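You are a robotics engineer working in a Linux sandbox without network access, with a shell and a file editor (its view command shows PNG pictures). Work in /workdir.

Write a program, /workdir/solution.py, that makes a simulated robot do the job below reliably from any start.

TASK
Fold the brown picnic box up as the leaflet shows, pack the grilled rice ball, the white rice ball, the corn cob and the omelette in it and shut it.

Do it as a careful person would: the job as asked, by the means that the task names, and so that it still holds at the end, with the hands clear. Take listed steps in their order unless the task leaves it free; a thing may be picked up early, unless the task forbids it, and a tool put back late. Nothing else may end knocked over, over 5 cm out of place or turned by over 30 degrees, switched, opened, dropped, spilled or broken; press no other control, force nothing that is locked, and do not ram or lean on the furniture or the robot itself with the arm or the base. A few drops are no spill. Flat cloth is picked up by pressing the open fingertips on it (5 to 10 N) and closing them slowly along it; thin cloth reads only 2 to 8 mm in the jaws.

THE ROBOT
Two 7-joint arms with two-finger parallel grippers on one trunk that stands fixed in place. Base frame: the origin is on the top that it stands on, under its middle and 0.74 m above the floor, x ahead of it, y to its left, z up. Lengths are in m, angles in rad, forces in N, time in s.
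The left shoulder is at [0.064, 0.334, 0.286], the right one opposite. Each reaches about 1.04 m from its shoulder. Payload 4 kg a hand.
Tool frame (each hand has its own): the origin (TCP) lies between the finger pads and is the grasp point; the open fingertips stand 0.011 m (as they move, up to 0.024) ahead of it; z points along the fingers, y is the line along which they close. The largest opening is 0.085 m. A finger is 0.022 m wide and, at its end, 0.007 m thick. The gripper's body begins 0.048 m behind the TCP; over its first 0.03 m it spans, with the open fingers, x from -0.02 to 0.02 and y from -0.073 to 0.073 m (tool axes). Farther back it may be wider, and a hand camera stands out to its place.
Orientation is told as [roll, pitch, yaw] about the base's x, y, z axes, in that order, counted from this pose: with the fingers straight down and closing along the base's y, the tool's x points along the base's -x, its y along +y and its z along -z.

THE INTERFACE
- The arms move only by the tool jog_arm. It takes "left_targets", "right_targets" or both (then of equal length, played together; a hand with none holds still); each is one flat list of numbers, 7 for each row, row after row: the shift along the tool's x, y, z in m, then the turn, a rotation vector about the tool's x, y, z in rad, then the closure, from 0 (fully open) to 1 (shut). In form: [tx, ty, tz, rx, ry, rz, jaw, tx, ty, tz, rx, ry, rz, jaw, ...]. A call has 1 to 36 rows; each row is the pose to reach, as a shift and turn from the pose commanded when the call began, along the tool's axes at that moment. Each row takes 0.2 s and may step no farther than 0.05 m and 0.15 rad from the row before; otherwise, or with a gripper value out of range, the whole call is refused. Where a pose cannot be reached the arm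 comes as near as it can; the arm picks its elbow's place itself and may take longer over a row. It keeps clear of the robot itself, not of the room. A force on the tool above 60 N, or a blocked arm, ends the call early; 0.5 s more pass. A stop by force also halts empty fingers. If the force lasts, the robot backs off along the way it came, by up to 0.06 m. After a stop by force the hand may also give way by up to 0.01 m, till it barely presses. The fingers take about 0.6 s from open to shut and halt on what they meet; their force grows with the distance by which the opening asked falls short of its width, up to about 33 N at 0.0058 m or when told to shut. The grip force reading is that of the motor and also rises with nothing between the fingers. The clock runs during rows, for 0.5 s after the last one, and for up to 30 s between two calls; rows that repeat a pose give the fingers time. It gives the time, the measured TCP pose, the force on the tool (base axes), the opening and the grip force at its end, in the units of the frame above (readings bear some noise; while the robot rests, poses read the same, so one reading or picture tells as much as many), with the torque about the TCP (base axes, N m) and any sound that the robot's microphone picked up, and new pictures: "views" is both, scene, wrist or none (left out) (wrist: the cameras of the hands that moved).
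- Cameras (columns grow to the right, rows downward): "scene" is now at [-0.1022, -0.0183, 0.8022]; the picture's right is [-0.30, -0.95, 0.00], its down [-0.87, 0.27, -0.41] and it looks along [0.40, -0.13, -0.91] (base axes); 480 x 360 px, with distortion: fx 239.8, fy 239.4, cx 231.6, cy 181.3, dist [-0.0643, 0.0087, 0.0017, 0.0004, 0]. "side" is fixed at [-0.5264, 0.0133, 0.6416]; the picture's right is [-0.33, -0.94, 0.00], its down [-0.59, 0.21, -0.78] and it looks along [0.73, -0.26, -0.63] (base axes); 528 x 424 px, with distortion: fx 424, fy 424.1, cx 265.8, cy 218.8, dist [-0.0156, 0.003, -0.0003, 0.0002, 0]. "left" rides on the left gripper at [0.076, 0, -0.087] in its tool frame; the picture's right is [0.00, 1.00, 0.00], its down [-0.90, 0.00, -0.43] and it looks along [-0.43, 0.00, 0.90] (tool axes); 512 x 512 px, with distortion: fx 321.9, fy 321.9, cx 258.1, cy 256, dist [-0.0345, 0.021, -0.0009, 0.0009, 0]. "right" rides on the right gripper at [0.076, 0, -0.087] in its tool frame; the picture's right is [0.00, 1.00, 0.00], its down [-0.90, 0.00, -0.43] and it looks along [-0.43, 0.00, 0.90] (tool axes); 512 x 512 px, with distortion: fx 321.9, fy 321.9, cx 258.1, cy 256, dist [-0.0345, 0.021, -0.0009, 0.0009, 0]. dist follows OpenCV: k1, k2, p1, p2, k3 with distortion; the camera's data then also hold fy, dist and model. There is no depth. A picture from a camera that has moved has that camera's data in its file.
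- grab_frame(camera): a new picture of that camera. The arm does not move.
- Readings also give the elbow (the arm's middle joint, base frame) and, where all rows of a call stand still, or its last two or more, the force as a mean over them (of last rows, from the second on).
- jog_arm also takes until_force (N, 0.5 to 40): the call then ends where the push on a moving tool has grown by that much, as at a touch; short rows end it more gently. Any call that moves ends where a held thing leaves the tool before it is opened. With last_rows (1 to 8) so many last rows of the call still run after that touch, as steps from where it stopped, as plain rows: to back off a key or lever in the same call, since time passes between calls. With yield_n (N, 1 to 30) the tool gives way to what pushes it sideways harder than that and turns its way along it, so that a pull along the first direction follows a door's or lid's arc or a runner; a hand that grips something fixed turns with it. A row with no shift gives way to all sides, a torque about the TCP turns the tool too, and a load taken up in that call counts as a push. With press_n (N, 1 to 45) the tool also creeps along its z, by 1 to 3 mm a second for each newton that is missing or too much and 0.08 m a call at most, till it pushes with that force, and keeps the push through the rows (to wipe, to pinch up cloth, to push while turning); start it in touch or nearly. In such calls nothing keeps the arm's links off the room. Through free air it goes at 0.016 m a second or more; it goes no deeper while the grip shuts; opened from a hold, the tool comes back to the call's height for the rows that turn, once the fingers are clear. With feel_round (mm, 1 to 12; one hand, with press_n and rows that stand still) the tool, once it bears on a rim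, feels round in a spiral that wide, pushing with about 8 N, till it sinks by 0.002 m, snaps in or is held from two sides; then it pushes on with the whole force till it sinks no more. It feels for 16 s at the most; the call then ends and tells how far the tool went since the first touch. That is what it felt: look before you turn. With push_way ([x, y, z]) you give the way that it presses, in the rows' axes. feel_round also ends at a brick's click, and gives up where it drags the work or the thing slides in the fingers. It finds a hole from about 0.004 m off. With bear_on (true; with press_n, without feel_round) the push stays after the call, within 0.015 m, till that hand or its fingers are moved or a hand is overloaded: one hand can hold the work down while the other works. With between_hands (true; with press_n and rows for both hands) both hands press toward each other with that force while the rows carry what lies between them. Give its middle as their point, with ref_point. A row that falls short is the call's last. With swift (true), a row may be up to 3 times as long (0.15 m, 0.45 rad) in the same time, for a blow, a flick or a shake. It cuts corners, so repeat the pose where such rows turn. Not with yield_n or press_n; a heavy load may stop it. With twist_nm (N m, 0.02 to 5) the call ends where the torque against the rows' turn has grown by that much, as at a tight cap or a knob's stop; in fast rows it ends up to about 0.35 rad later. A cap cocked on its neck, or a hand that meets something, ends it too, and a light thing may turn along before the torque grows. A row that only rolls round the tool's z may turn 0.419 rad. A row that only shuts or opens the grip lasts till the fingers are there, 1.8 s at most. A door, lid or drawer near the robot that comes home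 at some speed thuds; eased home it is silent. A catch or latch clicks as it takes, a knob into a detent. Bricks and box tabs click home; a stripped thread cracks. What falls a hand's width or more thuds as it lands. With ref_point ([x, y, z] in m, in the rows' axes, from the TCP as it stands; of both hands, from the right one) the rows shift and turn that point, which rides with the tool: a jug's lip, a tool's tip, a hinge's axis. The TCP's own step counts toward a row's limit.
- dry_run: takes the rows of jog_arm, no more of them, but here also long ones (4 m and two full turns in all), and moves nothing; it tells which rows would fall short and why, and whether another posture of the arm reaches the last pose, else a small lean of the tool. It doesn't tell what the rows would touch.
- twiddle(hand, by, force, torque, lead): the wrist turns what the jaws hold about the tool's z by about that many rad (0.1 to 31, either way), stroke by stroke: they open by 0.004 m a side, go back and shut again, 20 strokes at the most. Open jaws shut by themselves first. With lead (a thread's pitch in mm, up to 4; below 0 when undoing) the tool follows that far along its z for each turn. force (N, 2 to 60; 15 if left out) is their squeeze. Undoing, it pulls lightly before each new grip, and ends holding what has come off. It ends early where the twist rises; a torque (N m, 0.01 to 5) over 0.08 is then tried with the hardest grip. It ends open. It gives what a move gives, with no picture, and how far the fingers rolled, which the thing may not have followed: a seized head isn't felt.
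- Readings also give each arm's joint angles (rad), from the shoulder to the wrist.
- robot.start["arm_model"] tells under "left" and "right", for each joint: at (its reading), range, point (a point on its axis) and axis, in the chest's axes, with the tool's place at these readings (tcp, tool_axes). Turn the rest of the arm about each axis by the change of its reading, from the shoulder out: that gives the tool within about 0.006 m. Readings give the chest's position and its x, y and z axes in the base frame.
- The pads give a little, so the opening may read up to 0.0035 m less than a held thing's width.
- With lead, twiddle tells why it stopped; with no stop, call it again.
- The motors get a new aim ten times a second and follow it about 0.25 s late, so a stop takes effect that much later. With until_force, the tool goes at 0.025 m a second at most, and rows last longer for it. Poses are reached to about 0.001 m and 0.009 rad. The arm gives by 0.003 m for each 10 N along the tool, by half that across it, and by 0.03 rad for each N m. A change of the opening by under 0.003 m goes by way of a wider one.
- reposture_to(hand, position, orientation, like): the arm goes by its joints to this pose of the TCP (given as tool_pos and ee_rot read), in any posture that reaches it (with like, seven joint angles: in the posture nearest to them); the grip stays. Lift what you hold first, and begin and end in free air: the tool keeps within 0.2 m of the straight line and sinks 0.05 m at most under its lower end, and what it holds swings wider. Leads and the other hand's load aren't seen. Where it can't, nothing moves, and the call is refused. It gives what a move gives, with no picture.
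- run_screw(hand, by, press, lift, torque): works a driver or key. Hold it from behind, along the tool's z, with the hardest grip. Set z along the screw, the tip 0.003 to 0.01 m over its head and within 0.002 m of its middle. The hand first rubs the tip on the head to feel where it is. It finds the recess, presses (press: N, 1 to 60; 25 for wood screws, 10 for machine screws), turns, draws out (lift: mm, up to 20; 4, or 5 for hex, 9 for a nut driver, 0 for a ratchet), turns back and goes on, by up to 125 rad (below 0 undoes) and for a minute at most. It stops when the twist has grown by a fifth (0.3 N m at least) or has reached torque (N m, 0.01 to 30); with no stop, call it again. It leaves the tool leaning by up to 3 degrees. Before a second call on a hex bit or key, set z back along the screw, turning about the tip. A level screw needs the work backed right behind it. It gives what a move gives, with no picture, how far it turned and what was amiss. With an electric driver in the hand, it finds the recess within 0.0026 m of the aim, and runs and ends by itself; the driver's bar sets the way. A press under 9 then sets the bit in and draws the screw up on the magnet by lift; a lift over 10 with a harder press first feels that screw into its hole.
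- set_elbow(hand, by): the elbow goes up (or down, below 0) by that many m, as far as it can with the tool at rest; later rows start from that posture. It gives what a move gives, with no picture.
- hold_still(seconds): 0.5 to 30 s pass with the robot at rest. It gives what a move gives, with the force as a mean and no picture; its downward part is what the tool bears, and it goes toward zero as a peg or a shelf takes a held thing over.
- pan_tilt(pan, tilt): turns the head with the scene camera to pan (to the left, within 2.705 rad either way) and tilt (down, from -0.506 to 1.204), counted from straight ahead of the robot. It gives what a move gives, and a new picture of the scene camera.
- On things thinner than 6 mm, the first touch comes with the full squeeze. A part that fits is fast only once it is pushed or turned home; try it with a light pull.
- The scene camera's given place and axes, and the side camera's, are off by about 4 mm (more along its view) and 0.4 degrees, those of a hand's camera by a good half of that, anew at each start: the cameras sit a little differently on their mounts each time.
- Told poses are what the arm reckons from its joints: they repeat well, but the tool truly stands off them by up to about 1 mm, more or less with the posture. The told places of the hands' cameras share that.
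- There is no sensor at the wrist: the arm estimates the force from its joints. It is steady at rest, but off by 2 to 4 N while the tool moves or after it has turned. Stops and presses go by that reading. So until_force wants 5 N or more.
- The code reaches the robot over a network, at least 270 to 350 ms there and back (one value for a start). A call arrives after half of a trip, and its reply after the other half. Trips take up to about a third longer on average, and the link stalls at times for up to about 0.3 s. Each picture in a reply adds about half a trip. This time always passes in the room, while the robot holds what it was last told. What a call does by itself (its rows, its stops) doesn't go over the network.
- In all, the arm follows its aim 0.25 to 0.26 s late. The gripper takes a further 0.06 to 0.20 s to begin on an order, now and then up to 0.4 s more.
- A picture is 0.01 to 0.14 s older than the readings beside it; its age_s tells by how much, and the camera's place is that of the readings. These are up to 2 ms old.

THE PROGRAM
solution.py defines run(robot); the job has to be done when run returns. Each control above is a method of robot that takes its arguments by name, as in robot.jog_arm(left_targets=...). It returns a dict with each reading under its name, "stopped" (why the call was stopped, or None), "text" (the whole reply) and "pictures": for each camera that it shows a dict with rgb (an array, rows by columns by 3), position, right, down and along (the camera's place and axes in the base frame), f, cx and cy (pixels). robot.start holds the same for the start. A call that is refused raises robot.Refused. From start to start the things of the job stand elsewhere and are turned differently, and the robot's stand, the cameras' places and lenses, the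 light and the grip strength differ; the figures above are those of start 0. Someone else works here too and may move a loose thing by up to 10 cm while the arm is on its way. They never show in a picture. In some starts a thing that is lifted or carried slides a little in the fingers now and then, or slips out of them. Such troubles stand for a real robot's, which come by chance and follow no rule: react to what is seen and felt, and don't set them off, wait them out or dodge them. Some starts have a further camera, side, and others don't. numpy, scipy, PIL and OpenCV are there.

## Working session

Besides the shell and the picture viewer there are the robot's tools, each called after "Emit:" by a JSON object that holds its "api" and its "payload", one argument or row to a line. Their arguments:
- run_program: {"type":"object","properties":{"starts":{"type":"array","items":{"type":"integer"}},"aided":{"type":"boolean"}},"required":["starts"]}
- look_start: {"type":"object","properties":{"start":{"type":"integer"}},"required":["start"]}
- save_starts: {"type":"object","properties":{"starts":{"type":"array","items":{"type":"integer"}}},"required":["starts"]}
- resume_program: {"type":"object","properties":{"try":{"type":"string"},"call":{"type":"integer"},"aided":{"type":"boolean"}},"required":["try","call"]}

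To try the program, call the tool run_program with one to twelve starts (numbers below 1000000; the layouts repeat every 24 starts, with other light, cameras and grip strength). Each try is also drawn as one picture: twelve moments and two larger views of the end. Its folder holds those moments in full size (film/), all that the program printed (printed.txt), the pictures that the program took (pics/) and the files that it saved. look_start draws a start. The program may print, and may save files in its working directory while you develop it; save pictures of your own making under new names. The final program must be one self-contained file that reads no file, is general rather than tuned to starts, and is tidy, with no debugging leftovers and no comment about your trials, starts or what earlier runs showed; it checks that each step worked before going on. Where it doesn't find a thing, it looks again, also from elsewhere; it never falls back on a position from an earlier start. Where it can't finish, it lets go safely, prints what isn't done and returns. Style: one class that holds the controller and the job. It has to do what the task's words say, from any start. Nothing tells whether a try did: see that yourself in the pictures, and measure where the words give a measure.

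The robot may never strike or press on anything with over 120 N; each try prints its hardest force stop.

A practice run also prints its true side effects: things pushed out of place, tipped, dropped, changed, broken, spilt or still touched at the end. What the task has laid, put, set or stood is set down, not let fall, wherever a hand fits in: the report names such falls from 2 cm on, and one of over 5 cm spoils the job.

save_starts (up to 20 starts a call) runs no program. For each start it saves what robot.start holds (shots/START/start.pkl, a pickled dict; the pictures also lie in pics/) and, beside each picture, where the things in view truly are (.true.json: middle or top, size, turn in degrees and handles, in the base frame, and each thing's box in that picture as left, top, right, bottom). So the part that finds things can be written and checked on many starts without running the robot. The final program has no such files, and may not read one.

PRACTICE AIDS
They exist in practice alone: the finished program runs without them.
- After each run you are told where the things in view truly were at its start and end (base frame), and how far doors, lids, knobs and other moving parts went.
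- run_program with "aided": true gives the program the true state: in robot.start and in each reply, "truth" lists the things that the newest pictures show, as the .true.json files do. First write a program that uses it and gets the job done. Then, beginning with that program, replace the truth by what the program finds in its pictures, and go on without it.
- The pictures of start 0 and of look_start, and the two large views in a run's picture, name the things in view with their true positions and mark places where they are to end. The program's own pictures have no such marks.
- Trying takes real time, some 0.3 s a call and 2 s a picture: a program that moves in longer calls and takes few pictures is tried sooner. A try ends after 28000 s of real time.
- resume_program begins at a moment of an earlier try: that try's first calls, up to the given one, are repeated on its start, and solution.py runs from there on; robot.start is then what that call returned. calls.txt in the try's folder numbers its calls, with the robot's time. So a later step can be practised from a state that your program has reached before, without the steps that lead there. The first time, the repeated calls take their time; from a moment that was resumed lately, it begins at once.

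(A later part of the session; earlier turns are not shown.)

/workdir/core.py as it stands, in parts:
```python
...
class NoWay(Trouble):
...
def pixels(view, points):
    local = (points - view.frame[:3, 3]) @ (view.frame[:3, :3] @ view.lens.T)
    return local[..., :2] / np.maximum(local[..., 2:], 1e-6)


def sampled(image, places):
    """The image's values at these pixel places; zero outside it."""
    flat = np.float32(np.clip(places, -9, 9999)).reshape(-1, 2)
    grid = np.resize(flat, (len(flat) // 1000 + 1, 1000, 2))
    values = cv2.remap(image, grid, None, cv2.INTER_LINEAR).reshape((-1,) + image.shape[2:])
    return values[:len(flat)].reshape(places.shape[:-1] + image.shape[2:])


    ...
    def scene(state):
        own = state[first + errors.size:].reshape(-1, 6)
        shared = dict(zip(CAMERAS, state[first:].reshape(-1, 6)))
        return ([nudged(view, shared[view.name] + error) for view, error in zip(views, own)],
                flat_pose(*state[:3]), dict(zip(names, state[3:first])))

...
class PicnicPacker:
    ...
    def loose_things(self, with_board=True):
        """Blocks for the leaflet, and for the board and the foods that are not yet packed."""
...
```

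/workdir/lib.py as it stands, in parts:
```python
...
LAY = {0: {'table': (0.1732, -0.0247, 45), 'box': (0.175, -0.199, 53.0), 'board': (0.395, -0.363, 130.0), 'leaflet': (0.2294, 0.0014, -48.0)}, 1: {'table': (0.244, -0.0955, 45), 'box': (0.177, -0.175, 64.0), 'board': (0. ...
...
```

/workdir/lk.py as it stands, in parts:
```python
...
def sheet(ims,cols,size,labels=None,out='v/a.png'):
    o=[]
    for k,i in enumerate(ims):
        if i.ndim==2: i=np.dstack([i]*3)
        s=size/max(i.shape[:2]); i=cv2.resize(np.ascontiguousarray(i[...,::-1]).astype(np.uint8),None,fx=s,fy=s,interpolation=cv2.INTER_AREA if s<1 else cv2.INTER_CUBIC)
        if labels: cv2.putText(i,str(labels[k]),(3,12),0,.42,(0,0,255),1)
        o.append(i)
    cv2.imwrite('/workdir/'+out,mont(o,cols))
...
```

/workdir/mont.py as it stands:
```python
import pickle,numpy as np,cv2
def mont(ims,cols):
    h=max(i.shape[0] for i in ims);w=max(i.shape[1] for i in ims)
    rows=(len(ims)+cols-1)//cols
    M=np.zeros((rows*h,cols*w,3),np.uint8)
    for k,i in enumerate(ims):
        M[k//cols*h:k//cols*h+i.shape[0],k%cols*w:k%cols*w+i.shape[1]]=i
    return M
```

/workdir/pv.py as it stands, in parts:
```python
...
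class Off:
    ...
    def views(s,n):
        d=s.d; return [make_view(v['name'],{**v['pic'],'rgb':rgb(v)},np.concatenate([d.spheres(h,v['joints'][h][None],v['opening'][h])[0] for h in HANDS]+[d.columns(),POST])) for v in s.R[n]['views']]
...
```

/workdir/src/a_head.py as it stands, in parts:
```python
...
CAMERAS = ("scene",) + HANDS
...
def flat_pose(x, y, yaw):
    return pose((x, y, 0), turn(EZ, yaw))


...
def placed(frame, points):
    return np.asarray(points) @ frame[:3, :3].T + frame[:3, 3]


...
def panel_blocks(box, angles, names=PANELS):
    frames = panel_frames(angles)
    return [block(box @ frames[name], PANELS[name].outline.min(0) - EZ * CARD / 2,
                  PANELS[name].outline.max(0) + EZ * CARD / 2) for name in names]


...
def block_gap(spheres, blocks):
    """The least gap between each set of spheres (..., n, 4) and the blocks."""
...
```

```bash
cd /workdir && cat src/e_job.py
```

```text
    # ---------------------------------------------------------------- choosing the next step

    def fold_plan(self, how, box):
        """The best way to follow a recipe with the box in this place, or None."""
        if self.box_room(box[:2, 3], yaw_of(box), how.swept) < MARGIN:
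            return None
        works, plans = self.moves(how.works, box), []
        spots = placed(np.linalg.inv(self.table) @ box, [hold.poses[-1][:3, 3] for hold in how.holds])
        borne = np.flatnonzero((np.abs(spots[:, :2]) < TABLE_HALF - 0.03).all(1))
        for hand in HANDS:
            own = [move for move in works if move.hand == hand]
            sample = [how.holds[i] for i in self.random.permutation(borne)[:500]]
            holds = own and self.moves(sample, box, [OTHER[hand]])
            if holds:
                plans.append(self.pair(own, holds, box[:3, :3] @ how.along, how.joined))
        return min(filter(None, plans), key=lambda plan: plan.cost, default=None)

    def pack_plan(self, name, box):
        """The best way to take a food to a free corner of the box in this place, or None."""
        food = self.foods[name]
        others = ([food_block(other) for key, other in self.foods.items() if key != name]
                  + [food_block(other, box) for other in self.packed.values()]
                  + panel_blocks(box, self.angles, list(PANELS)[1:]))
        goals = np.array([box @ pose(slot, turn(EZ, yaw)) for slot in SLOTS for yaw in range(0, 360, 30) if all(
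            np.linalg.norm(other.frame[:3, 3] - slot) > .055 for other in self.packed.values())])
        best = None
        for lean in LEANS if len(goals) else ():
            if best and best.cost < (lean / 40) ** 2 + 0.3:
                break
            strokes = []
            for grip in food_grips(food, lean):
                taking = block_gap(hand_spheres(food.frame @ grip.poses[1], grip.openings[1]), others)
                if taking > 0 and self.moves([grip], food.frame, with_board=False):
                    leaving = block_gap(hand_spheres(goals @ grip.poses[2], grip.openings[2] + .013), others)
                    tight = 60 * (max(.012 - taking, 0) + np.maximum(.008 - leaving, 0))
                    strokes += [packing(grip._replace(penalty=grip.penalty + tight[i]), food.frame, goals[i], bulge)
                                for i in np.argsort(tight + self.random.random(len(goals)) / 5)[:8] if leaving[i] > 0
                                for bulge in (0, -.25, .25, -.55, .55)]
            strokes = [s for s in strokes if block_gap(hand_spheres(s.poses[3:11], s.openings[3]), others).min() > .012]
            for move in self.moves(strokes, np.eye(4), with_board=False)[:1]:
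                if not best or move.cost < best.cost:
                    best = Plan(move.cost, move, None)
        return best

    def plans(self, recipes, box):
        """The plans for those of the steps that can be done with the box in this place."""
        plans = {name: self.fold_plan(how, box) if how else self.pack_plan(name, box) for name, how in recipes.items()}
        return {name: plan for name, plan in plans.items() if plan}

    def choose(self, names):
        """The easiest of these steps and its plan; the box is first shifted if that makes them easier."""
        recipes = {name: None if name in FOODS else recipe(name, self.angles) for name in names}
        self.chart_table()
        plans = self.plans(recipes, self.box)
        for shifts in range(4):
            if any(plan.cost < EASY_COST + shifts for plan in plans.values()):
                break
            way = self.way_to_better_place(recipes, worth(plans))
            if way is None:
                break
            self.shift_box(way)
            plans = self.plans(recipes, self.box)
        if not plans:
            raise Trouble("the hands cannot get at the " + " or the ".join(names))
        return min(plans.items(), key=lambda item: item[1].cost)

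    # ---------------------------------------------------------------- shifting the box

    def ways_for_box(self):
        """Chains of places (x, y, yaw) along which the box can slide, with their costs; cheap ones tend to come first.

        A fingertip can draw the flat blank along, but cannot turn it.
        """
        here, points = place_of(self.box), card_points([self.angles])
        middle = (36, 36, 45)
        places = here + (np.stack(np.indices((73, 73, 90)), -1) - middle) * LATTICE
        on_table = (np.abs((places[:, :, 0, :2] - self.table[:2, 3]) @ self.table[:2, :2]) < TABLE_HALF).all(-1)
        on_table[0], on_table[:, 0] = False, False

        def room_for(local):
            room = np.full(places.shape[:3], -1.0)
            room[on_table] = np.stack([self.box_room(places[on_table, 0, :2], yaw, local)
                                       for yaw in places[0, 0, :, 2]], -1)
            return room

        room = room_for(np.concatenate([points, FLOOR_FEET]))
        steps = np.linalg.norm((places - here) / LATTICE, axis=-1)
        # Flat card passes under the robot's feet, but is better kept from them; the floor must not end under one.
        tolls = LATTICE[0] * np.where(room_for(points[::2] + EZ) > 0, 1.0, 2.0)
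        tolls[room < np.minimum(room[middle] - 0.003 + 0.002 * steps, BOX_MARGIN)] = np.inf
        if not self.walls():
            tolls[:, :, np.arange(90) != middle[2]] = np.inf
        costs, before = cheapest_ways(tolls, middle)
        floor = np.concatenate([along_outline(PANELS["floor"].outline * share, .04) for share in (1, .4)])
        goals = np.flatnonzero(np.isfinite(costs) & (room_for(floor + EZ).ravel() > 0) & (costs > 0))
        for goal in goals[np.argsort((costs[goals] + 0.05) ** 2 * self.random.random(len(goals)))]:
            cells = [goal]
            while before[cells[-1]] >= 0:
                cells.append(before[cells[-1]])
            way = places.reshape(-1, 3)[cells[::-1]]
            way[:, 2] = np.unwrap(way[:, 2], period=360)
            yield costs[goal], np.concatenate([way[:-1:2], way[-1:]])

    def way_to_better_place(self, recipes, present_worth):
        """The places along which to shift the box so that the steps become easier, or None."""
        found = []
        for count, (cost, way) in enumerate(itertools.islice(self.ways_for_box(), 4000)):
            if count > 40 and len(found) >= 8 or count > (150 if present_worth else 500) and (found or present_worth):
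                break
            gain = worth(self.plans(recipes, flat_pose(*way[-1]))) - present_worth - 0.3
            if gain > 0 and self.can_shift(way):
                found.append((gain - cost, way))
        return max(found, key=lambda item: item[0])[1] if found else None

    def walls(self):
        """The walls by which the box can be held."""
        return [name for name in SIDES + ("front",) if name not in self.pending]

    def shifting_move(self, way):
        """A move that takes the box as far along the way as one grip can, and the rest of the way."""
        grips = [grip for wall in self.walls() for grip in wall_grips(wall, self.angles)]
        grips = grips or clear_of_card(press_strokes([(0, .015, 0)]), [self.angles])
        box = flat_pose(*way[0])
        shifts = [np.linalg.inv(box) @ flat_pose(*place) for place in way[1:None if self.walls() else 5]]
        while shifts:
            moves = self.moves([carrying(grip, shifts) for grip in grips], box)
            if moves:
                return moves[0], way[len(shifts):]
            shifts = shifts[:len(shifts) * 2 // 3]
        return None, way

    def can_shift(self, way):
        move, rest = self.shifting_move(way)
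        return move is not None and (len(rest) == 1 or self.can_shift(rest))

    def shift_box(self, way):
        """Slide the box along the way, by a wall or, while it is flat, under a fingertip."""
        while len(way) > 1:
            move, way = self.shifting_move(np.concatenate([[place_near(self.box, way[0])], way[1:]]))
            if move is None:
                return
            shift = self.approach(move)
            if self.walls():
                self.play(move, last=-2, shift=shift)
                self.set_opening(move.hand, move.stroke.openings[-1])
            else:
                unloaded = self.force(move.hand)
                self.play(move, last=2, shift=shift)
                self.bear_on(move.hand, -EZ * DRAG_FORCE, unloaded)
                shift = self.aim[move.hand] @ np.linalg.inv(move.stroke.poses[1])
                self.play(move, first=2, last=-2, shift=shift)
            self.play(move, first=-1, shift=shift)
            self.box = flat_pose(*way[0])
            self.measure_box()

    # ---------------------------------------------------------------- the steps

    def approach(self, *moves):
        """Bring the hands to the starts of the moves, and tell by how much the box stands off its planned place."""
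        self.reach(*moves)
        planned = self.box
        self.measure_box()
        if np.abs((place_near(self.box, place_of(planned)) - place_of(planned)) / [.008, .008, 3]).max() > 1:
            raise Trouble("the box is not where it was")
        return self.box @ np.linalg.inv(planned)

    def press_down(self, hand, force):
        """Press the fingertips, which touch the card, down with about this force."""
        for _ in range(4):
            missing = force - self.force(hand)[2]
            if abs(missing) < 0.12 * force:
                return
            self.jog(hand, [pose(-EZ * missing * ARM_GIVE[2]) @ self.aim[hand]] * 2, rows=2)

    def bear_on(self, hand, push, unloaded):
        """Make the fingertips, which touch the card, push on it with about this force vector."""
        axes = self.aim[hand][:3, :3]
        for _ in range(4):
            missing = push + self.force(hand) - unloaded
            if np.linalg.norm(missing) < 4:
                return
            self.jog(hand, [pose(axes @ (ARM_GIVE * (missing @ axes))) @ self.aim[hand]] * 2, rows=2)

    def hold_down(self, hold, shift):
        unloaded = self.force(hold.hand)
        self.holder = hold.hand
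        self.play(hold, shift=shift)
        lever = WRIST_LEVER * np.linalg.norm(hold.stroke.poses[-1][:2, 2])
        self.bear_on(hold.hand, -EZ * min(HOLD_FORCE, WRIST_TORQUE / (lever + 1e-3)), unloaded)

    def crease(self, plan, shift):
        """Fold a panel right over and keep it pressed there till the crease has set."""
        self.hold_down(plan.hold, shift)
        self.play(plan.work, last=16, shift=shift)
        self.press_down(plan.work.hand, CREASE_FORCE)
        self.reading = self.robot.hold_still(seconds=DWELL)
        self.play(plan.work, first=16, shift=shift)

    def turn_ear(self, plan, shift):
        self.hold_down(plan.hold, shift)
        self.play(plan.work, shift=shift)

    def roll_front(self, plan, shift):
        self.hold_down(plan.hold, shift)
        self.play(plan.work, last=-2, shift=shift)
        self.reading = self.robot.hold_still(seconds=DWELL)
        self.play(plan.work, first=-2, shift=shift)

    def tuck_front(self, plan, shift):
        work = plan.work
        self.hold_down(plan.hold, shift)
        self.play(work, last=5, shift=shift)
        for key in range(5, len(work.joints) - 1):
            try:
                self.play(work, key, key + 1, shift)
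            except Trouble as trouble:
                # When the wall gives way between the fingers, the robot takes that for a lost grip.
                if "left the tool" not in str(trouble):
                    raise
                self.play(work, key, key + 1, shift)
            if self.reading[work.hand + "_gripper_width"] > .036 and self.reading[work.hand + "_grip_force"] > 18:
                self.set_opening(work.hand, MAX_OPENING)
                raise Trouble("the inner wall is caught across the fingers")
        self.press_down(work.hand, TAB_FORCE)
        self.play(work, first=-1, shift=shift)

    def raise_back(self, plan, shift):
        self.holder = plan.hold.hand
        self.play(plan.hold, shift=shift)
        self.play(plan.work, last=10, shift=shift)
        self.reading = self.robot.hold_still(seconds=DWELL)
        self.play(plan.work, first=10, last=-2, shift=shift)
        self.set_opening(plan.work.hand, plan.work.stroke.openings[-1])
        self.play(plan.work, first=-1, shift=shift)

    def shut_lid(self, plan, shift):
        work, hold = plan.work, plan.hold
        self.play(work, last=10, shift=shift)
        self.set_opening(hold.hand, 0)
        self.holder = work.hand
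        self.travel({hold.hand: hold.joints[0]})
        self.play(hold, last=2, shift=shift)
        self.holder = hold.hand
        self.play(work, first=10, last=14, shift=shift)
        self.jog(work.hand, [shift @ work.stroke.poses[14]], rows=5, partner=[shift @ hold.stroke.poses[2]])
        self.jog(work.hand, [shift @ work.stroke.poses[15]], rows=5, partner=[shift @ hold.stroke.poses[3]])
        self.play(work, first=16, shift=shift)
        self.reading = self.robot.hold_still(seconds=2 * DWELL)

    def lift(self, hand):
        """Ease the hand off what it presses on, and raise it clear."""
        rise = max(HOVER + .04 - self.aim[hand][2, 3], .05)
        self.jog(hand, [pose(EZ * height) @ self.aim[hand] for height in (0.012, rise)], rows=3)

    def let_go(self):
        if self.holder:
            hand, self.holder = self.holder, None
            self.lift(hand)

    def fold(self, name, plan):
        """Fold a panel as planned and see that it stays."""
        result = recipe(name, self.angles).result
        action = {"inner": self.roll_front, "front": self.tuck_front, "back": self.raise_back, "lid": self.shut_lid,
                  **dict.fromkeys(EARS, self.turn_ear)}.get(name, self.crease)
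        shift = self.approach(plan.work) if name == "lid" else self.approach(plan.hold, plan.work)
        action(plan, shift)
        self.set_opening(self.holder, plan.hold.stroke.openings[0])
        self.let_go()
        self.check_fold(name, result)

    def pack(self, name, plan):
        """Take a food from where it lies and set it down in the box."""
        for _ in range(4):
            self.reach(plan.work)
            if self.look_at_food(name, plan.work.hand):
                break
            plan = self.pack_plan(name, self.box)
            if not plan:
                raise Trouble(f"the {name} is not where it was")
        else:
            raise Trouble(f"the {name} cannot be made out")
        move = plan.work
        self.play(move, last=3)
        self.check_grip(name, move)
        self.play(move, first=3, last=-3)
        self.check_grip(name, move)
        self.jog(move.hand, move.stroke.poses[-3:-2], rows=3, until_force=7)
        carried = self.tool(move.hand) @ np.linalg.inv(move.stroke.poses[2])
        self.set_opening(move.hand, move.stroke.openings[-1])
        self.play(move, first=-1)
        self.foods[name] = self.foods[name]._replace(frame=carried @ self.foods[name].frame)
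        self.check_packed(name, move.hand)

    def check_grip(self, name, move):
        if self.reading[move.hand + "_gripper_width"] < move.stroke.openings[2] + 0.0008:
            raise Trouble(f"the {name} is not in the fingers")

    def recover(self):
        """Free both hands, the holding one last, and look at everything again."""
        self.free_hands()
        self.look_again()

    def free_hands(self):
        for hand in sorted(HANDS, key=lambda hand: hand == self.holder):
            self.jog(hand, [pose(EZ * 0.002) @ self.tool(hand)], rows=3)
            if self.tool(hand)[2, 3] < 0.3:
                self.set_opening(hand, min(self.opening[hand] + 0.016, MAX_OPENING))
                self.lift(hand)
        self.holder = None

    def withdraw(self):
        for hand in sorted(HANDS, key=lambda hand: -self.tool(hand)[2, 3]):
            with contextlib.suppress(Trouble):
                self.travel({hand: self.rest_posture(hand)})

    def work_through(self, stage):
        setbacks = 0
        while names := [name for name in stage if name in self.pending]:
            try:
                name, plan = self.choose(names)
                (self.pack if name in FOODS else self.fold)(name, plan)
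                self.pending.remove(name)
                setbacks = 0
            except Trouble as trouble:
                setbacks += 1
                if setbacks > MAX_SETBACKS:
                    raise
                print(f"Trying again: {trouble}.")
                self.recover()

    def do_job(self):
        try:
            self.survey()
            for stage in STAGES:
                self.work_through(stage)
        except Trouble as trouble:
            print(f"Stopped: {trouble}. Not done: {', '.join(self.pending)}.")
            self.free_hands()
        self.withdraw()
```

```bash
cd /workdir && cat src/dev.py ea.py mk pv.py t7.py tr.py lk.py
```

```text
import pickle, time
np.set_printoptions(precision=3, suppress=True, linewidth=200)
TN = {'front wall': 'front', 'wall top': 'ridge', 'inner wall': 'inner', 'back wall': 'back', 'lid flap': 'flap',
      'left lid wing': 'left wing', 'right lid wing': 'right wing'}
LAY = LAYOUTS_HERE
def true_state(things):
    T = {t['name']: t for t in things}
    ang = {TN.get(n[17:], n[17:]): t['now'] for n, t in T.items() if 'now' in t and n.startswith('brown')}
    b = T.get('brown picnic box')
    if b is None: return None, ang, T
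    A, B = [[0, 0]], [b['centre'][:2]]
    for n, t in T.items():
        k = TN.get(n[17:], n[17:])
        if 'pivot' in t and k in PANELS:
            p = PANELS[k].parent; ok = True
            while p != 'floor': ok &= p in ang; p = PANELS[p].parent
            if ok and 'wing' not in k:
                A.append(placed(panel_frames(ang)[PANELS[k].parent], PANELS[k].hinge)[:2]); B.append(t['pivot'][:2])
    A, B = np.array(A, float), np.array(B); yaw = b['yaw']
    if len(A) > 2:
        a, c = A - A.mean(0), B - B.mean(0)
        yaw = np.degrees(np.arctan2((a[:, 0] * c[:, 1] - a[:, 1] * c[:, 0]).sum(), (a * c).sum()))
    c = B.mean(0) - turn(EZ, yaw)[:2, :2] @ A.mean(0)
    if 'back' not in ang and 'lid' in ang:
        p = placed(np.linalg.inv(flat_pose(*c, yaw)), T['brown picnic box lid']['pivot']); ang['back'] = np.degrees(np.arctan2(p[2] - .0016, p[1] - .0866))
    return flat_pose(*c, yaw), ang, T
def short(ang): return ' '.join(f"{''.join(w[0] for w in k.split()) if ' ' in k else k}={v:.0f}" for k, v in sorted(ang.items()) if abs(v) > 1)
def fp(b): return f"({b[0,3]*1000:.1f},{b[1,3]*1000:.1f},{yaw_of(b):.1f})"
ARM = ARM_HERE
def true_food(name, t):
    a = np.radians(np.arange(0, 360, 10)); ring = np.stack([np.cos(a), np.sin(a)], 1)
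    if 'rice' in name:
        o = np.concatenate([ring * .0095 + .0208 * np.array([np.cos(b), np.sin(b)]) for b in np.radians([90, 210, 330])])
        o = cv2.convexHull(o.astype(np.float32))[:, 0].astype(float)
    elif 'corn' in name: o = ring * .0235
    else: o = np.array([[-1, -1], [1, -1], [1, 1], [-1, 1]]) * [.026, .017]
    return Food(pose((*t['centre'][:2], t['foot_top_z'][0]), turn(EZ, t['yaw'])), o, t['foot_top_z'][1] - t['foot_top_z'][0])
class Counter:
    def __init__(s, r): s.r, s.n, s.start, s.Refused, s.heard = r, 0, r.start, r.Refused, []
    def __getattr__(s, k):
        f = getattr(s.r, k)
        def g(**a):
            s.n += 1; out = f(**a)
            s.heard += [f"{s.n}:{l[:90]}" for l in out['text'].split('\n') if l.startswith('heard')] + ([f"{s.n}:STOP {out['stopped'][:70]}"] if out.get('stopped') else [])
            return out
        return g
def abbr(n): return ''.join(w[0] for w in n.split()) if ' ' in n else n[:5]
class Dev(PicnicPacker):
    def __init__(self, robot):
        if 'arm_model' not in robot.start: robot.start['arm_model'] = ARM
        for c in CAMERAS:
            if c not in robot.start.setdefault('pictures', {}): robot.start['pictures'].update(robot.grab_frame(camera=c)['pictures'])
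        super().__init__(robot)
    def layout(self, i):
        L = LAY[i % 24]
        self.table, self.leaflet, self.board, self.box = (flat_pose(*L[k]) for k in ('table', 'leaflet', 'board', 'box'))
    def describe(self, m):
        R = self.box[:3, :3].T @ m.stroke.poses[1][:3, :3]; p = placed(np.linalg.inv(self.box) @ m.stroke.poses[1], [0, 0, .024]) * 1000
        return f"{m.hand[0]}({p[0]:.0f},{p[1]:.0f})z({R[0,2]:.1f},{R[1,2]:.1f})x({R[0,0]:.1f},{R[1,0]:.1f})"
class Aided(Dev):
    stepwise = {}; step = None
    def __init__(self, robot):
        super().__init__(Counter(robot)); self.things = []; self.record = []; self.batch = []; self.t0 = time.time()
    def view(self, reply, name):
        self.things += reply['truth']; pic = dict(reply['pictures'][name]); pic['rgb'] = cv2.imencode('.png', pic['rgb'])[1]
        self.batch.append(dict(name=name, pic=pic, joints={h: self.joints(h) for h in HANDS}, opening=dict(self.opening), call=self.robot.n))
    def digest(self, what):
        box, ang, T = true_state(self.things); prior = (self.box, dict(self.angles), dict(self.foods), dict(self.packed))
        if box is not None: self.box = box
        self.angles.update(ang)
        for n in FOODS:
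            if n in T and n not in self.packed: self.foods[n] = true_food(n, T[n])
        if 'pale serving board' in T: t = T['pale serving board']; self.board = flat_pose(*t['centre'][:2], t['yaw'])
        self.record.append(dict(what=what, views=self.batch, T=T, box=box, ang=ang, angles=dict(self.angles), prior=prior[:2], step=self.step, pending=list(self.pending)))
        self.things, self.batch, self.T = [], [], T
        return ang
    def save(self): pickle.dump(dict(record=self.record, start={k: v for k, v in self.robot.start.items() if k != 'pictures'}, mounts=self.mounts), open('looks.pkl', 'wb'))
    def survey(self):
        for c in CAMERAS: self.view(self.robot.start, c)
        for pan in (-2.2, -.75, .75, 2.2): self.turn_head(pan, 1.15)
        self.digest('survey')
        self.layout(min(LAY, key=lambda i: np.abs((np.array(LAY[i]['box']) - place_near(self.box, LAY[i]['box'])) * [1, 1, .003]).sum()))
        for h in HANDS:
            self.look_closely(placed(self.box, [0, .06, 0]), .4, [h]); self.look(self.box[:3, 3], ('scene', h))
        self.digest('box')
        h = self.look_closely(self.board[:3, 3], .36); self.look(self.board[:3, 3], ('scene', h)); self.digest('board')
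    def resume(self, i, done):
        self.layout(i)
        for n in [x for st in STAGES for x in st]:
            if abbr(n) in done.split():
                self.pending.remove(n)
                if n not in FOODS: self.angles = recipe(n, self.angles).result
        self.look(self.board[:3, 3], ['scene']); self.measure_box()
        for n in FOODS:
            if n not in self.pending and n in self.foods: f = self.foods.pop(n); self.packed[n] = f._replace(frame=np.linalg.inv(self.box) @ f.frame)
        self.survey = lambda: None
    def look_again(self): self.measure_box('again'); self.look(self.board[:3, 3], ['scene']); self.digest('board')
    def measure_box(self, what='measure'): self.look(placed(self.box, [0, .06, .02])); return self.digest(what)
    def report(self, text):
        print(f"#{self.robot.n} {text} {fp(self.box)}", *self.robot.heard); self.robot.heard.clear()
    def check_fold(self, name, result):
        before, b0 = dict(self.angles), self.box; self.angles = dict(result); ang = self.measure_box('check'); dr = np.linalg.inv(b0) @ self.box
        self.report(f"{self.text} -> {short({k: v for k, v in ang.items() if abs(v - before.get(k, 0)) > 2.5 or k == name})} drift{fp(dr)}")
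        if any(abs(self.angles[k] - result[k]) > 14 for k in [name] + ['ridge', 'inner'] * (name == 'front')): raise Trouble('BAD ' + name)
    def look_at_food(self, name, hand):
        was = self.foods[name].frame; self.look(was[:3, 3], [hand]); self.digest('food')
        return np.abs(shift_and_turn(was, self.foods[name].frame) / [.002, .002, .002, .06, .06, .06]).max() < 1
    def check_grip(self, name, move):
        self.text += f" w{self.reading[move.hand + '_gripper_width'] * 1000:.1f}/{move.stroke.openings[2] * 1000:.1f}"; super().check_grip(name, move)
    def check_packed(self, name, hand):
        self.measure_box('packed'); f = self.foods.pop(name); self.packed[name] = f._replace(frame=np.linalg.inv(self.box) @ f.frame)
        self.report(f"{self.text} -> {fp(self.packed[name].frame)} tilt {self.T.get(name, {}).get('tilt')}")
    def choose(self, names):
        self.step = None; n, p = super().choose(names); self.step = n
        self.text = f"{abbr(n)} {p.cost:.1f} {self.describe(p.work)} {self.describe(p.hold) if p.hold else ''}"; return n, p
    def shift_box(self, way):
        super().shift_box(way); self.report(f"  shift {len(way)} miss {fp(np.linalg.inv(flat_pose(*way[-1])) @ self.box)}")
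    def recover(self): self.report('  recover ' + (self.text if self.step else '')); super().recover()
    def play(self, move, first=1, last=None, shift=np.eye(4)):
        n = len(move.stroke.poses)
        if self.step not in self.stepwise or n < 5: return super().play(move, first, last, shift)
        for k in range(n)[first:last]:
            super().play(move, k, k + 1, shift)
            if k < self.stepwise[self.step]: continue
            h = move.hand; box, ang, _ = true_state(sum((self.robot.grab_frame(camera=c)['truth'] for c in CAMERAS), [])); box = self.box if box is None else box
            T = np.linalg.inv(box) @ self.tool(h); w = self.reading[h + '_gripper_width']; last_ang = getattr(self, 'last_ang', {})
            print(' ', k, ((T[:3, 3] + T[:3, 2] * tip_reach(min(w, .085))) * 1000).round(0), 'F', *((box[:3, :3].T @ self.force(x)).round(0) for x in (h, OTHER[h])), 'w%.1f g%.0f' % (w * 1000, self.reading[h + '_grip_force']),
                  fp(np.linalg.inv(self.box) @ box), short({a: v for a, v in ang.items() if abs(v - last_ang.get(a, 0)) > 1.5})); self.last_ang = {**last_ang, **ang}
    def do_job(self):
        try: super().do_job(); self.measure_box('end'); self.report('END ' + short(self.angles) + f' real {time.time() - self.t0:.0f}')
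        finally: self.save()


def run(robot):
    global MAX_SETBACKS
    MAX_SETBACKS = 1
    Aided(robot).do_job()
#!/bin/bash
# ./mk [experiment file] : build solution.py (with dev helpers if an experiment is given) and lib.py
cd /workdir
cat src/a_head.py src/b_*.py src/c_*.py $(ls src/d_*.py 2>/dev/null) src/e_job.py > core.py
python3 -c "
open('lib.py','w').write(open('core.py').read()+open('src/dev.py').read().replace('LAYOUTS_HERE',open('lay.txt').read()).replace('ARM_HERE',open('armmodel.txt').read()))"
if [ -n "$1" ]; then cat lib.py $1 > solution.py; else cp core.py solution.py; fi
from lib import *; from lk import *
class Off:
    def __init__(s,run):
        s.D=load(run); s.R=s.D['record']; st=dict(s.D['start']); st['pictures']={v['name']:v['pic'] for v in s.R[0]['views'][:3]}
        s.d=PicnicPacker(type('R',(),{'start':st})()); s.i=int(run.split('start')[1])%24
    def views(s,n):
        d=s.d; return [make_view(v['name'],{**v['pic'],'rgb':rgb(v)},np.concatenate([d.spheres(h,v['joints'][h][None],v['opening'][h])[0] for h in HANDS]+[d.columns(),POST])) for v in s.R[n]['views']]
    def nominal(s,n): return {k:v for k,v in s.R[n]['angles'].items() if abs(v)>3}
def colour(v):
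    l,w,g=v.shades.transpose(2,0,1); m=l-g/3; return np.clip(np.exp(np.dstack([m+w/2,m+g,m-w/2]))-8,0,255)*(.6+.4*v.clear[...,None])
def overlay(v,box,angles,k=1):
    im=cv2.resize(colour(v).astype(np.uint8),None,fx=k,fy=k,interpolation=cv2.INTER_CUBIC); e=card_edges(v,box,angles)
    for p,m in zip(e.places,matched(e)): cv2.circle(im,tuple((((p+.5)*k-.5)*16).round().astype(int).tolist()),20,(int(255*(1-m)),int(255*m),0),-1,cv2.LINE_AA,4)
    return im
RUNS=['051_start5','051_start13','051_start18','055_start2','055_start9']
from pv import *
rng=np.random.default_rng(0)
for run in sys.argv[1:]:
    o=Off(run); err=np.zeros((3,6)); trust=np.diag(CAMERA_DOUBT.ravel()**-2.); out=[]; t=time.time()
    for n,r in enumerate(o.R):
        if r['box'] is None or r['what'] in('survey','food','board'): continue
        f=fit_box(o.views(n),flat_pose(*(place_of(r['box'])+rng.normal(size=3)*[.003,.003,.8])),o.nominal(n),err,trust); err,trust=f.errors,f.trust
        e=place_of(np.linalg.inv(r['box'])@f.box)*[1000,1000,1]; out.append(np.r_[e,f.match])
        if np.abs(e/[2,2,.7]).max()>1 or f.match<.5: print(' ',n,r['what'],r['step'],[v.name[0] for v in f.views],e.round(1),(f.doubt*[1000,1000,1]).round(1),round(f.match,2))
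    out=np.array(out); print(run,len(out),'median',np.median(out,0).round(2),'mad',np.median(abs(out),0).round(2),'t',round((time.time()-t)/len(out),2)); print((err*[1000,1000,1000,1,1,1]).round(2))
import json,glob,pickle,numpy as np
def truth(i):
    T={}
    for f in glob.glob(f'/workdir/shots/{i}/pics/*.true.json'):
        for t in json.load(open(f))['things']: T[t['name']]=t
    return T
def start(i): return pickle.load(open(f'/workdir/shots/{i}/start.pkl','rb'))
import pickle,numpy as np,cv2,glob,sys
from mont import mont
def load(run):
    D=pickle.load(open(glob.glob(f'/workdir/runs/{run}/looks.pkl')[0],'rb'))
    return D
def rgb(v): return cv2.imdecode(v['pic']['rgb'],1)
def sheet(ims,cols,size,labels=None,out='v/a.png'):
    o=[]
    for k,i in enumerate(ims):
        if i.ndim==2: i=np.dstack([i]*3)
        s=size/max(i.shape[:2]); i=cv2.resize(np.ascontiguousarray(i[...,::-1]).astype(np.uint8),None,fx=s,fy=s,interpolation=cv2.INTER_AREA if s<1 else cv2.INTER_CUBIC)
        if labels: cv2.putText(i,str(labels[k]),(3,12),0,.42,(0,0,255),1)
        o.append(i)
    cv2.imwrite('/workdir/'+out,mont(o,cols))
if __name__=='__main__':
    D=load(sys.argv[1]); R=D['record']; ims=[];lab=[]
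    for n in eval(sys.argv[2]):
        for v in R[n]['views']:
            if len(sys.argv)>5 and v['name'][0] not in sys.argv[5]: continue
            ims.append(rgb(v)); lab.append(f"{n} {R[n]['what'][:4]} {R[n]['step']} {v['name'][0]}")
    sheet(ims,int(sys.argv[3]),int(sys.argv[4]),lab)
```

```bash
cd /workdir && export OMP_NUM_THREADS=1 OPENBLAS_NUM_THREADS=1 && ./mk ea.py && cat lay.txt | head -c 1500; cat sim.py; python3 lk.py 055_start9 "[0,1,2]" 5 320
```

```text
{0: {'table': (0.1732, -0.0247, 45), 'box': (0.175, -0.199, 53.0), 'board': (0.395, -0.363, 130.0), 'leaflet': (0.2294, 0.0014, -48.0)}, 1: {'table': (0.244, -0.0955, 45), 'box': (0.177, -0.175, 64.0), 'board': (0.508, -0.454, -31.0), 'leaflet': (0.2832, 0.0075, -43.0)}, 2: {'table': (0.1732, -0.0247, 45), 'box': (0.167, -0.169, 18.0), 'board': (0.419, -0.355, -1.0), 'leaflet': (0.287, 0.0567, -44.0)}, 3: {'table': (0.255, 0.21, 0), 'box': (0.035, 0.18, 0.0), 'board': (0.226, -0.119, -71.0), 'leaflet': (0.3252, 0.2419, -99.0)}, 4: {'table': (0.35, -0.2015, 45), 'box': (0.281, -0.35, 35.0), 'board': (0.501, -0.573, 122.0), 'leaflet': (0.4384, -0.2026, -42.0)}, 5: {'table': (0.35, -0.2015, 45), 'box': (0.32, -0.366, 67.0), 'board': (0.642, -0.433, -25.0), 'leaflet': (0.4145, -0.1338, -47.0)}, 6: {'table': (-0.005, 0.14, -180), 'box': (0.162, 0.138, -177.0), 'board': (0.103, 0.542, -111.0), 'leaflet': (-0.105, 0.13, -270)}, 7: {'table': (0.255, 0.21, 0), 'box': (0.021, 0.165, -2.0), 'board': (0.284, -0.206, 9.0), 'leaflet': (0.2974, 0.2757, -85.0)}, 8: {'table': (0.1732, -0.0247, 45), 'box': (0.183, -0.192, 51.0), 'board': (0.515, -0.264, 149.0), 'leaflet': (0.2441, 0.0322, -54.0)}, 9: {'table': (-0.1167, -0.1096, 135), 'box': (0.1, -0.126, 145.0), 'board': (0.235, 0.099, 46.0), 'leaflet': (-0.1945, -0.046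, 45)}, 10: {'table': (0.255, 0.21, 0), 'box': (0.053, 0.155, -2.0), 'board': (0.153, -0.155, -82.0), 'leaflet': (0.3609, 0.2552, -98.0)}, 11: {'table': (0.255, 0.21, 0), 'box'"""offline kinematic run of the whole job: sim.py first last [seed]"""
from lib import *
import lib,sys
from tr import start,truth
class Fake:
    Refused=ZeroDivisionError
    def __init__(s,i): s.start=dict(start(i)); s.r=dict(s.start); s.calls=0
    def put(s,h,q):
        T=s.d.forward(h,q[None])[0][0]
        s.r=dict(s.r); s.r.update({h+'_joint angles':q,h+'_tool_pos':T[:3,3],h+'_ee_rot':Rotation.from_matrix(T[:3,:3]@FINGERS_DOWN).as_euler('xyz'),'stopped':None,'text':''})
    def reposture_to(s,hand,like,**k): s.calls+=1; s.put(hand,np.array(like)); return s.r
    def hold_still(s,**k): s.calls+=1; return s.r
    def jog_arm(s,**k):
        s.calls+=1
        for h in HANDS:
            if h+'_targets' in k:
                q=np.array(s.r[h+'_joint angles'])[None]
                for row in np.reshape(k[h+'_targets'],(-1,7)):
                    q,ok=s.d.tracked(h,q,(s.d.aim[h]@pose(row[:3],Rotation.from_rotvec(row[3:6]).as_matrix()))[None])
                    if s.d.joint_room(h,q)[0]<-.04: s.d.log.append('LIMIT'); break
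                s.put(h,q[0])
        return s.r
class Sim(Dev):
    def survey(s):
        s.layout(s.i); T=truth(s.i)
        for k,n in enumerate(FOODS):
            s.foods[n]=true_food(n,T[n]) if n in T else true_food(n,{'centre':placed(s.board,(0,(-.12,.04,-.04,.12)[k],0)),'yaw':yaw_of(s.board)+(30,-8,0,6)[k],'foot_top_z':(.012,.038)})
    def measure_box(s): pass
    def bear_on(s,*a): pass
    def press_down(s,*a): pass
    def check_fold(s,name,result):
        s.angles=result; s.box=flat_pose(*(place_of(s.box)+s.random.normal(size=3)*[.003,.003,.7]))
    def recover(s): s.log.append('RECOVER'); s.let_go()
    def withdraw(s): pass
    def choose(s,names):
        n,p=PicnicPacker.choose(s,names); s.log.append(f"{''.join(w[0] for w in n.split()) if ' ' in n else n[:4]}:{p.work.hand[0]}{p.cost:.1f}"); s.trace.append((n,place_of(s.box),dict(s.angles))); return n,p
    def shift_box(s,way): s.log.append('>'); PicnicPacker.shift_box(s,way)
    fold=PicnicPacker.fold; pack=PicnicPacker.pack
    def look_at_food(s,name,hand): return True
    def check_packed(s,name,hand): f=s.foods.pop(name); s.packed[name]=f._replace(frame=np.linalg.inv(s.box)@f.frame)
    def check_grip(s,*a): pass
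def make(i,seed=0):
    r=Fake(i); d=r.d=Sim(r); d.i=i; d.log=[]; d.trace=[]; d.random=np.random.default_rng(seed); return d
if __name__=='__main__':
  for i in eval(sys.argv[1]):
    t=time.time(); d=make(i,int(sys.argv[2]) if len(sys.argv)>2 else 0); d.do_job()
    print(i,' '.join(d.log),'| calls',d.robot.calls,'t',round(time.time()-t),flush=True)
    pickle.dump(d.trace,open(f'v/trace{i}.pkl','wb'))
```

View /workdir/v/a.png

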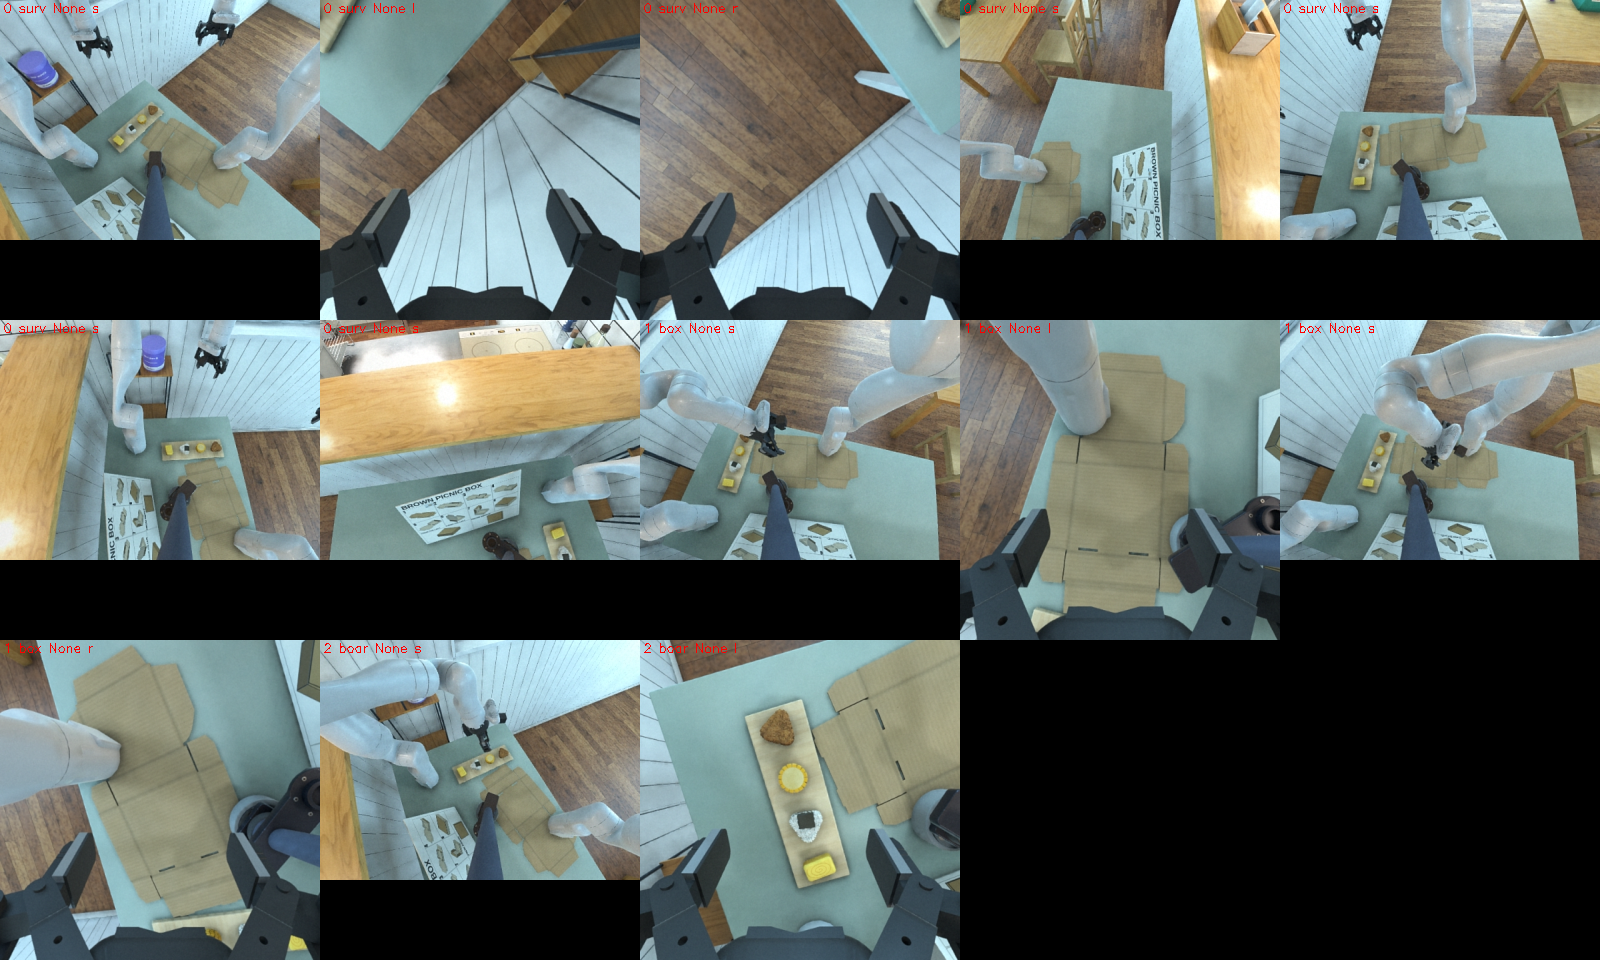

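```bash
cd /workdir && export OMP_NUM_THREADS=1 OPENBLAS_NUM_THREADS=1 && cat > t8.py <<'E'
from pv import *
# table shade per view
for run in ['055_start2','055_start9','051_start13','051_start18','055_start5']:
    o=Off(run); d=o.d; L=LAY[o.i]; d.table,d.leaflet,d.board=(flat_pose(*L[k]) for k in('table','leaflet','board'))
    g=np.stack(np.meshgrid(np.linspace(-.33,.33,34),np.linspace(-.58,.58,59),0),-1).reshape(-1,3); P=placed(d.table,g)
    out={c:[] for c in CAMERAS}
    for n,r in list(enumerate(o.R))[::2]:
        if r['box'] is None: continue
        blocks=d.loose_things()+panel_blocks(r['box'],r['angles'])
        free=block_gap(np.c_[P,0*P[:,0]][:,None],blocks)>.05
        for v in o.views(n):
            px=pixels(v,P[free]); ok=sampled(v.clear,px)>.99
            if ok.sum()>20: out[v.name].append(np.median(sampled(v.shades,px[ok]),0))
    for c in CAMERAS:
        a=np.array(out[c]); print(run,c,len(a),np.median(a,0),np.percentile(a,10,0),np.percentile(a,90,0))
E
python3 t8.py; cat /tmp/simall.txt; python3 - <<'E'
import sys; sys.path.insert(0,'/workdir')
from lk import *
ims=[cv2.imread(glob.glob(f'/workdir/shots/{i}/pics/*scene.png')[0])[...,::-1] for i in range(40)]
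sheet(ims,8,230,list(range(40)))
E
```

```text
055_start2 scene 32 [ 4.74  -0.127  0.087] [ 4.631 -0.14   0.084] [ 4.819 -0.105  0.09 ]
055_start2 left 11 [ 4.931 -0.147  0.097] [ 4.72  -0.16   0.085] [ 5.043 -0.124  0.107]
055_start2 right 19 [ 5.078 -0.133  0.092] [ 4.853 -0.149  0.088] [ 5.135 -0.107  0.106]
055_start9 scene 26 [ 5.014 -0.204  0.118] [ 4.949 -0.228  0.114] [ 5.086 -0.191  0.123]
055_start9 left 18 [ 5.128 -0.227  0.112] [ 4.954 -0.24   0.101] [ 5.28  -0.186  0.127]
055_start9 right 17 [ 5.138 -0.251  0.106] [ 5.051 -0.275  0.101] [ 5.268 -0.211  0.111]
051_start13 scene 18 [ 4.822 -0.203  0.072] [ 4.646 -0.222  0.068] [ 4.952 -0.177  0.074]
051_start13 left 5 [ 4.847 -0.199  0.086] [ 4.631 -0.273  0.068] [5.138 0.093 0.093]
051_start13 right 11 [ 4.943 -0.25   0.097] [ 4.733 -0.282  0.086] [5.029 0.083 0.103]
051_start18 scene 19 [ 4.73  -0.241  0.112] [ 4.687 -0.251  0.108] [ 4.914 -0.218  0.114]
051_start18 left 10 [ 4.781 -0.222  0.102] [ 4.658 -0.241  0.077] [ 5.024 -0.065  0.113]
051_start18 right 9 [ 4.718 -0.275  0.105] [ 4.608 -0.287  0.097] [ 4.875 -0.24   0.107]
055_start5 scene 23 [ 4.762 -0.232  0.106] [ 4.667 -0.242  0.104] [ 4.797 -0.225  0.107]
055_start5 left 9 [ 4.807 -0.303  0.117] [ 4.685 -0.332  0.11 ] [ 4.926 -0.064  0.129]
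055_start5 right 18 [ 4.854 -0.265  0.109] [ 4.676 -0.295  0.101] [ 4.947 -0.216  0.117]
```

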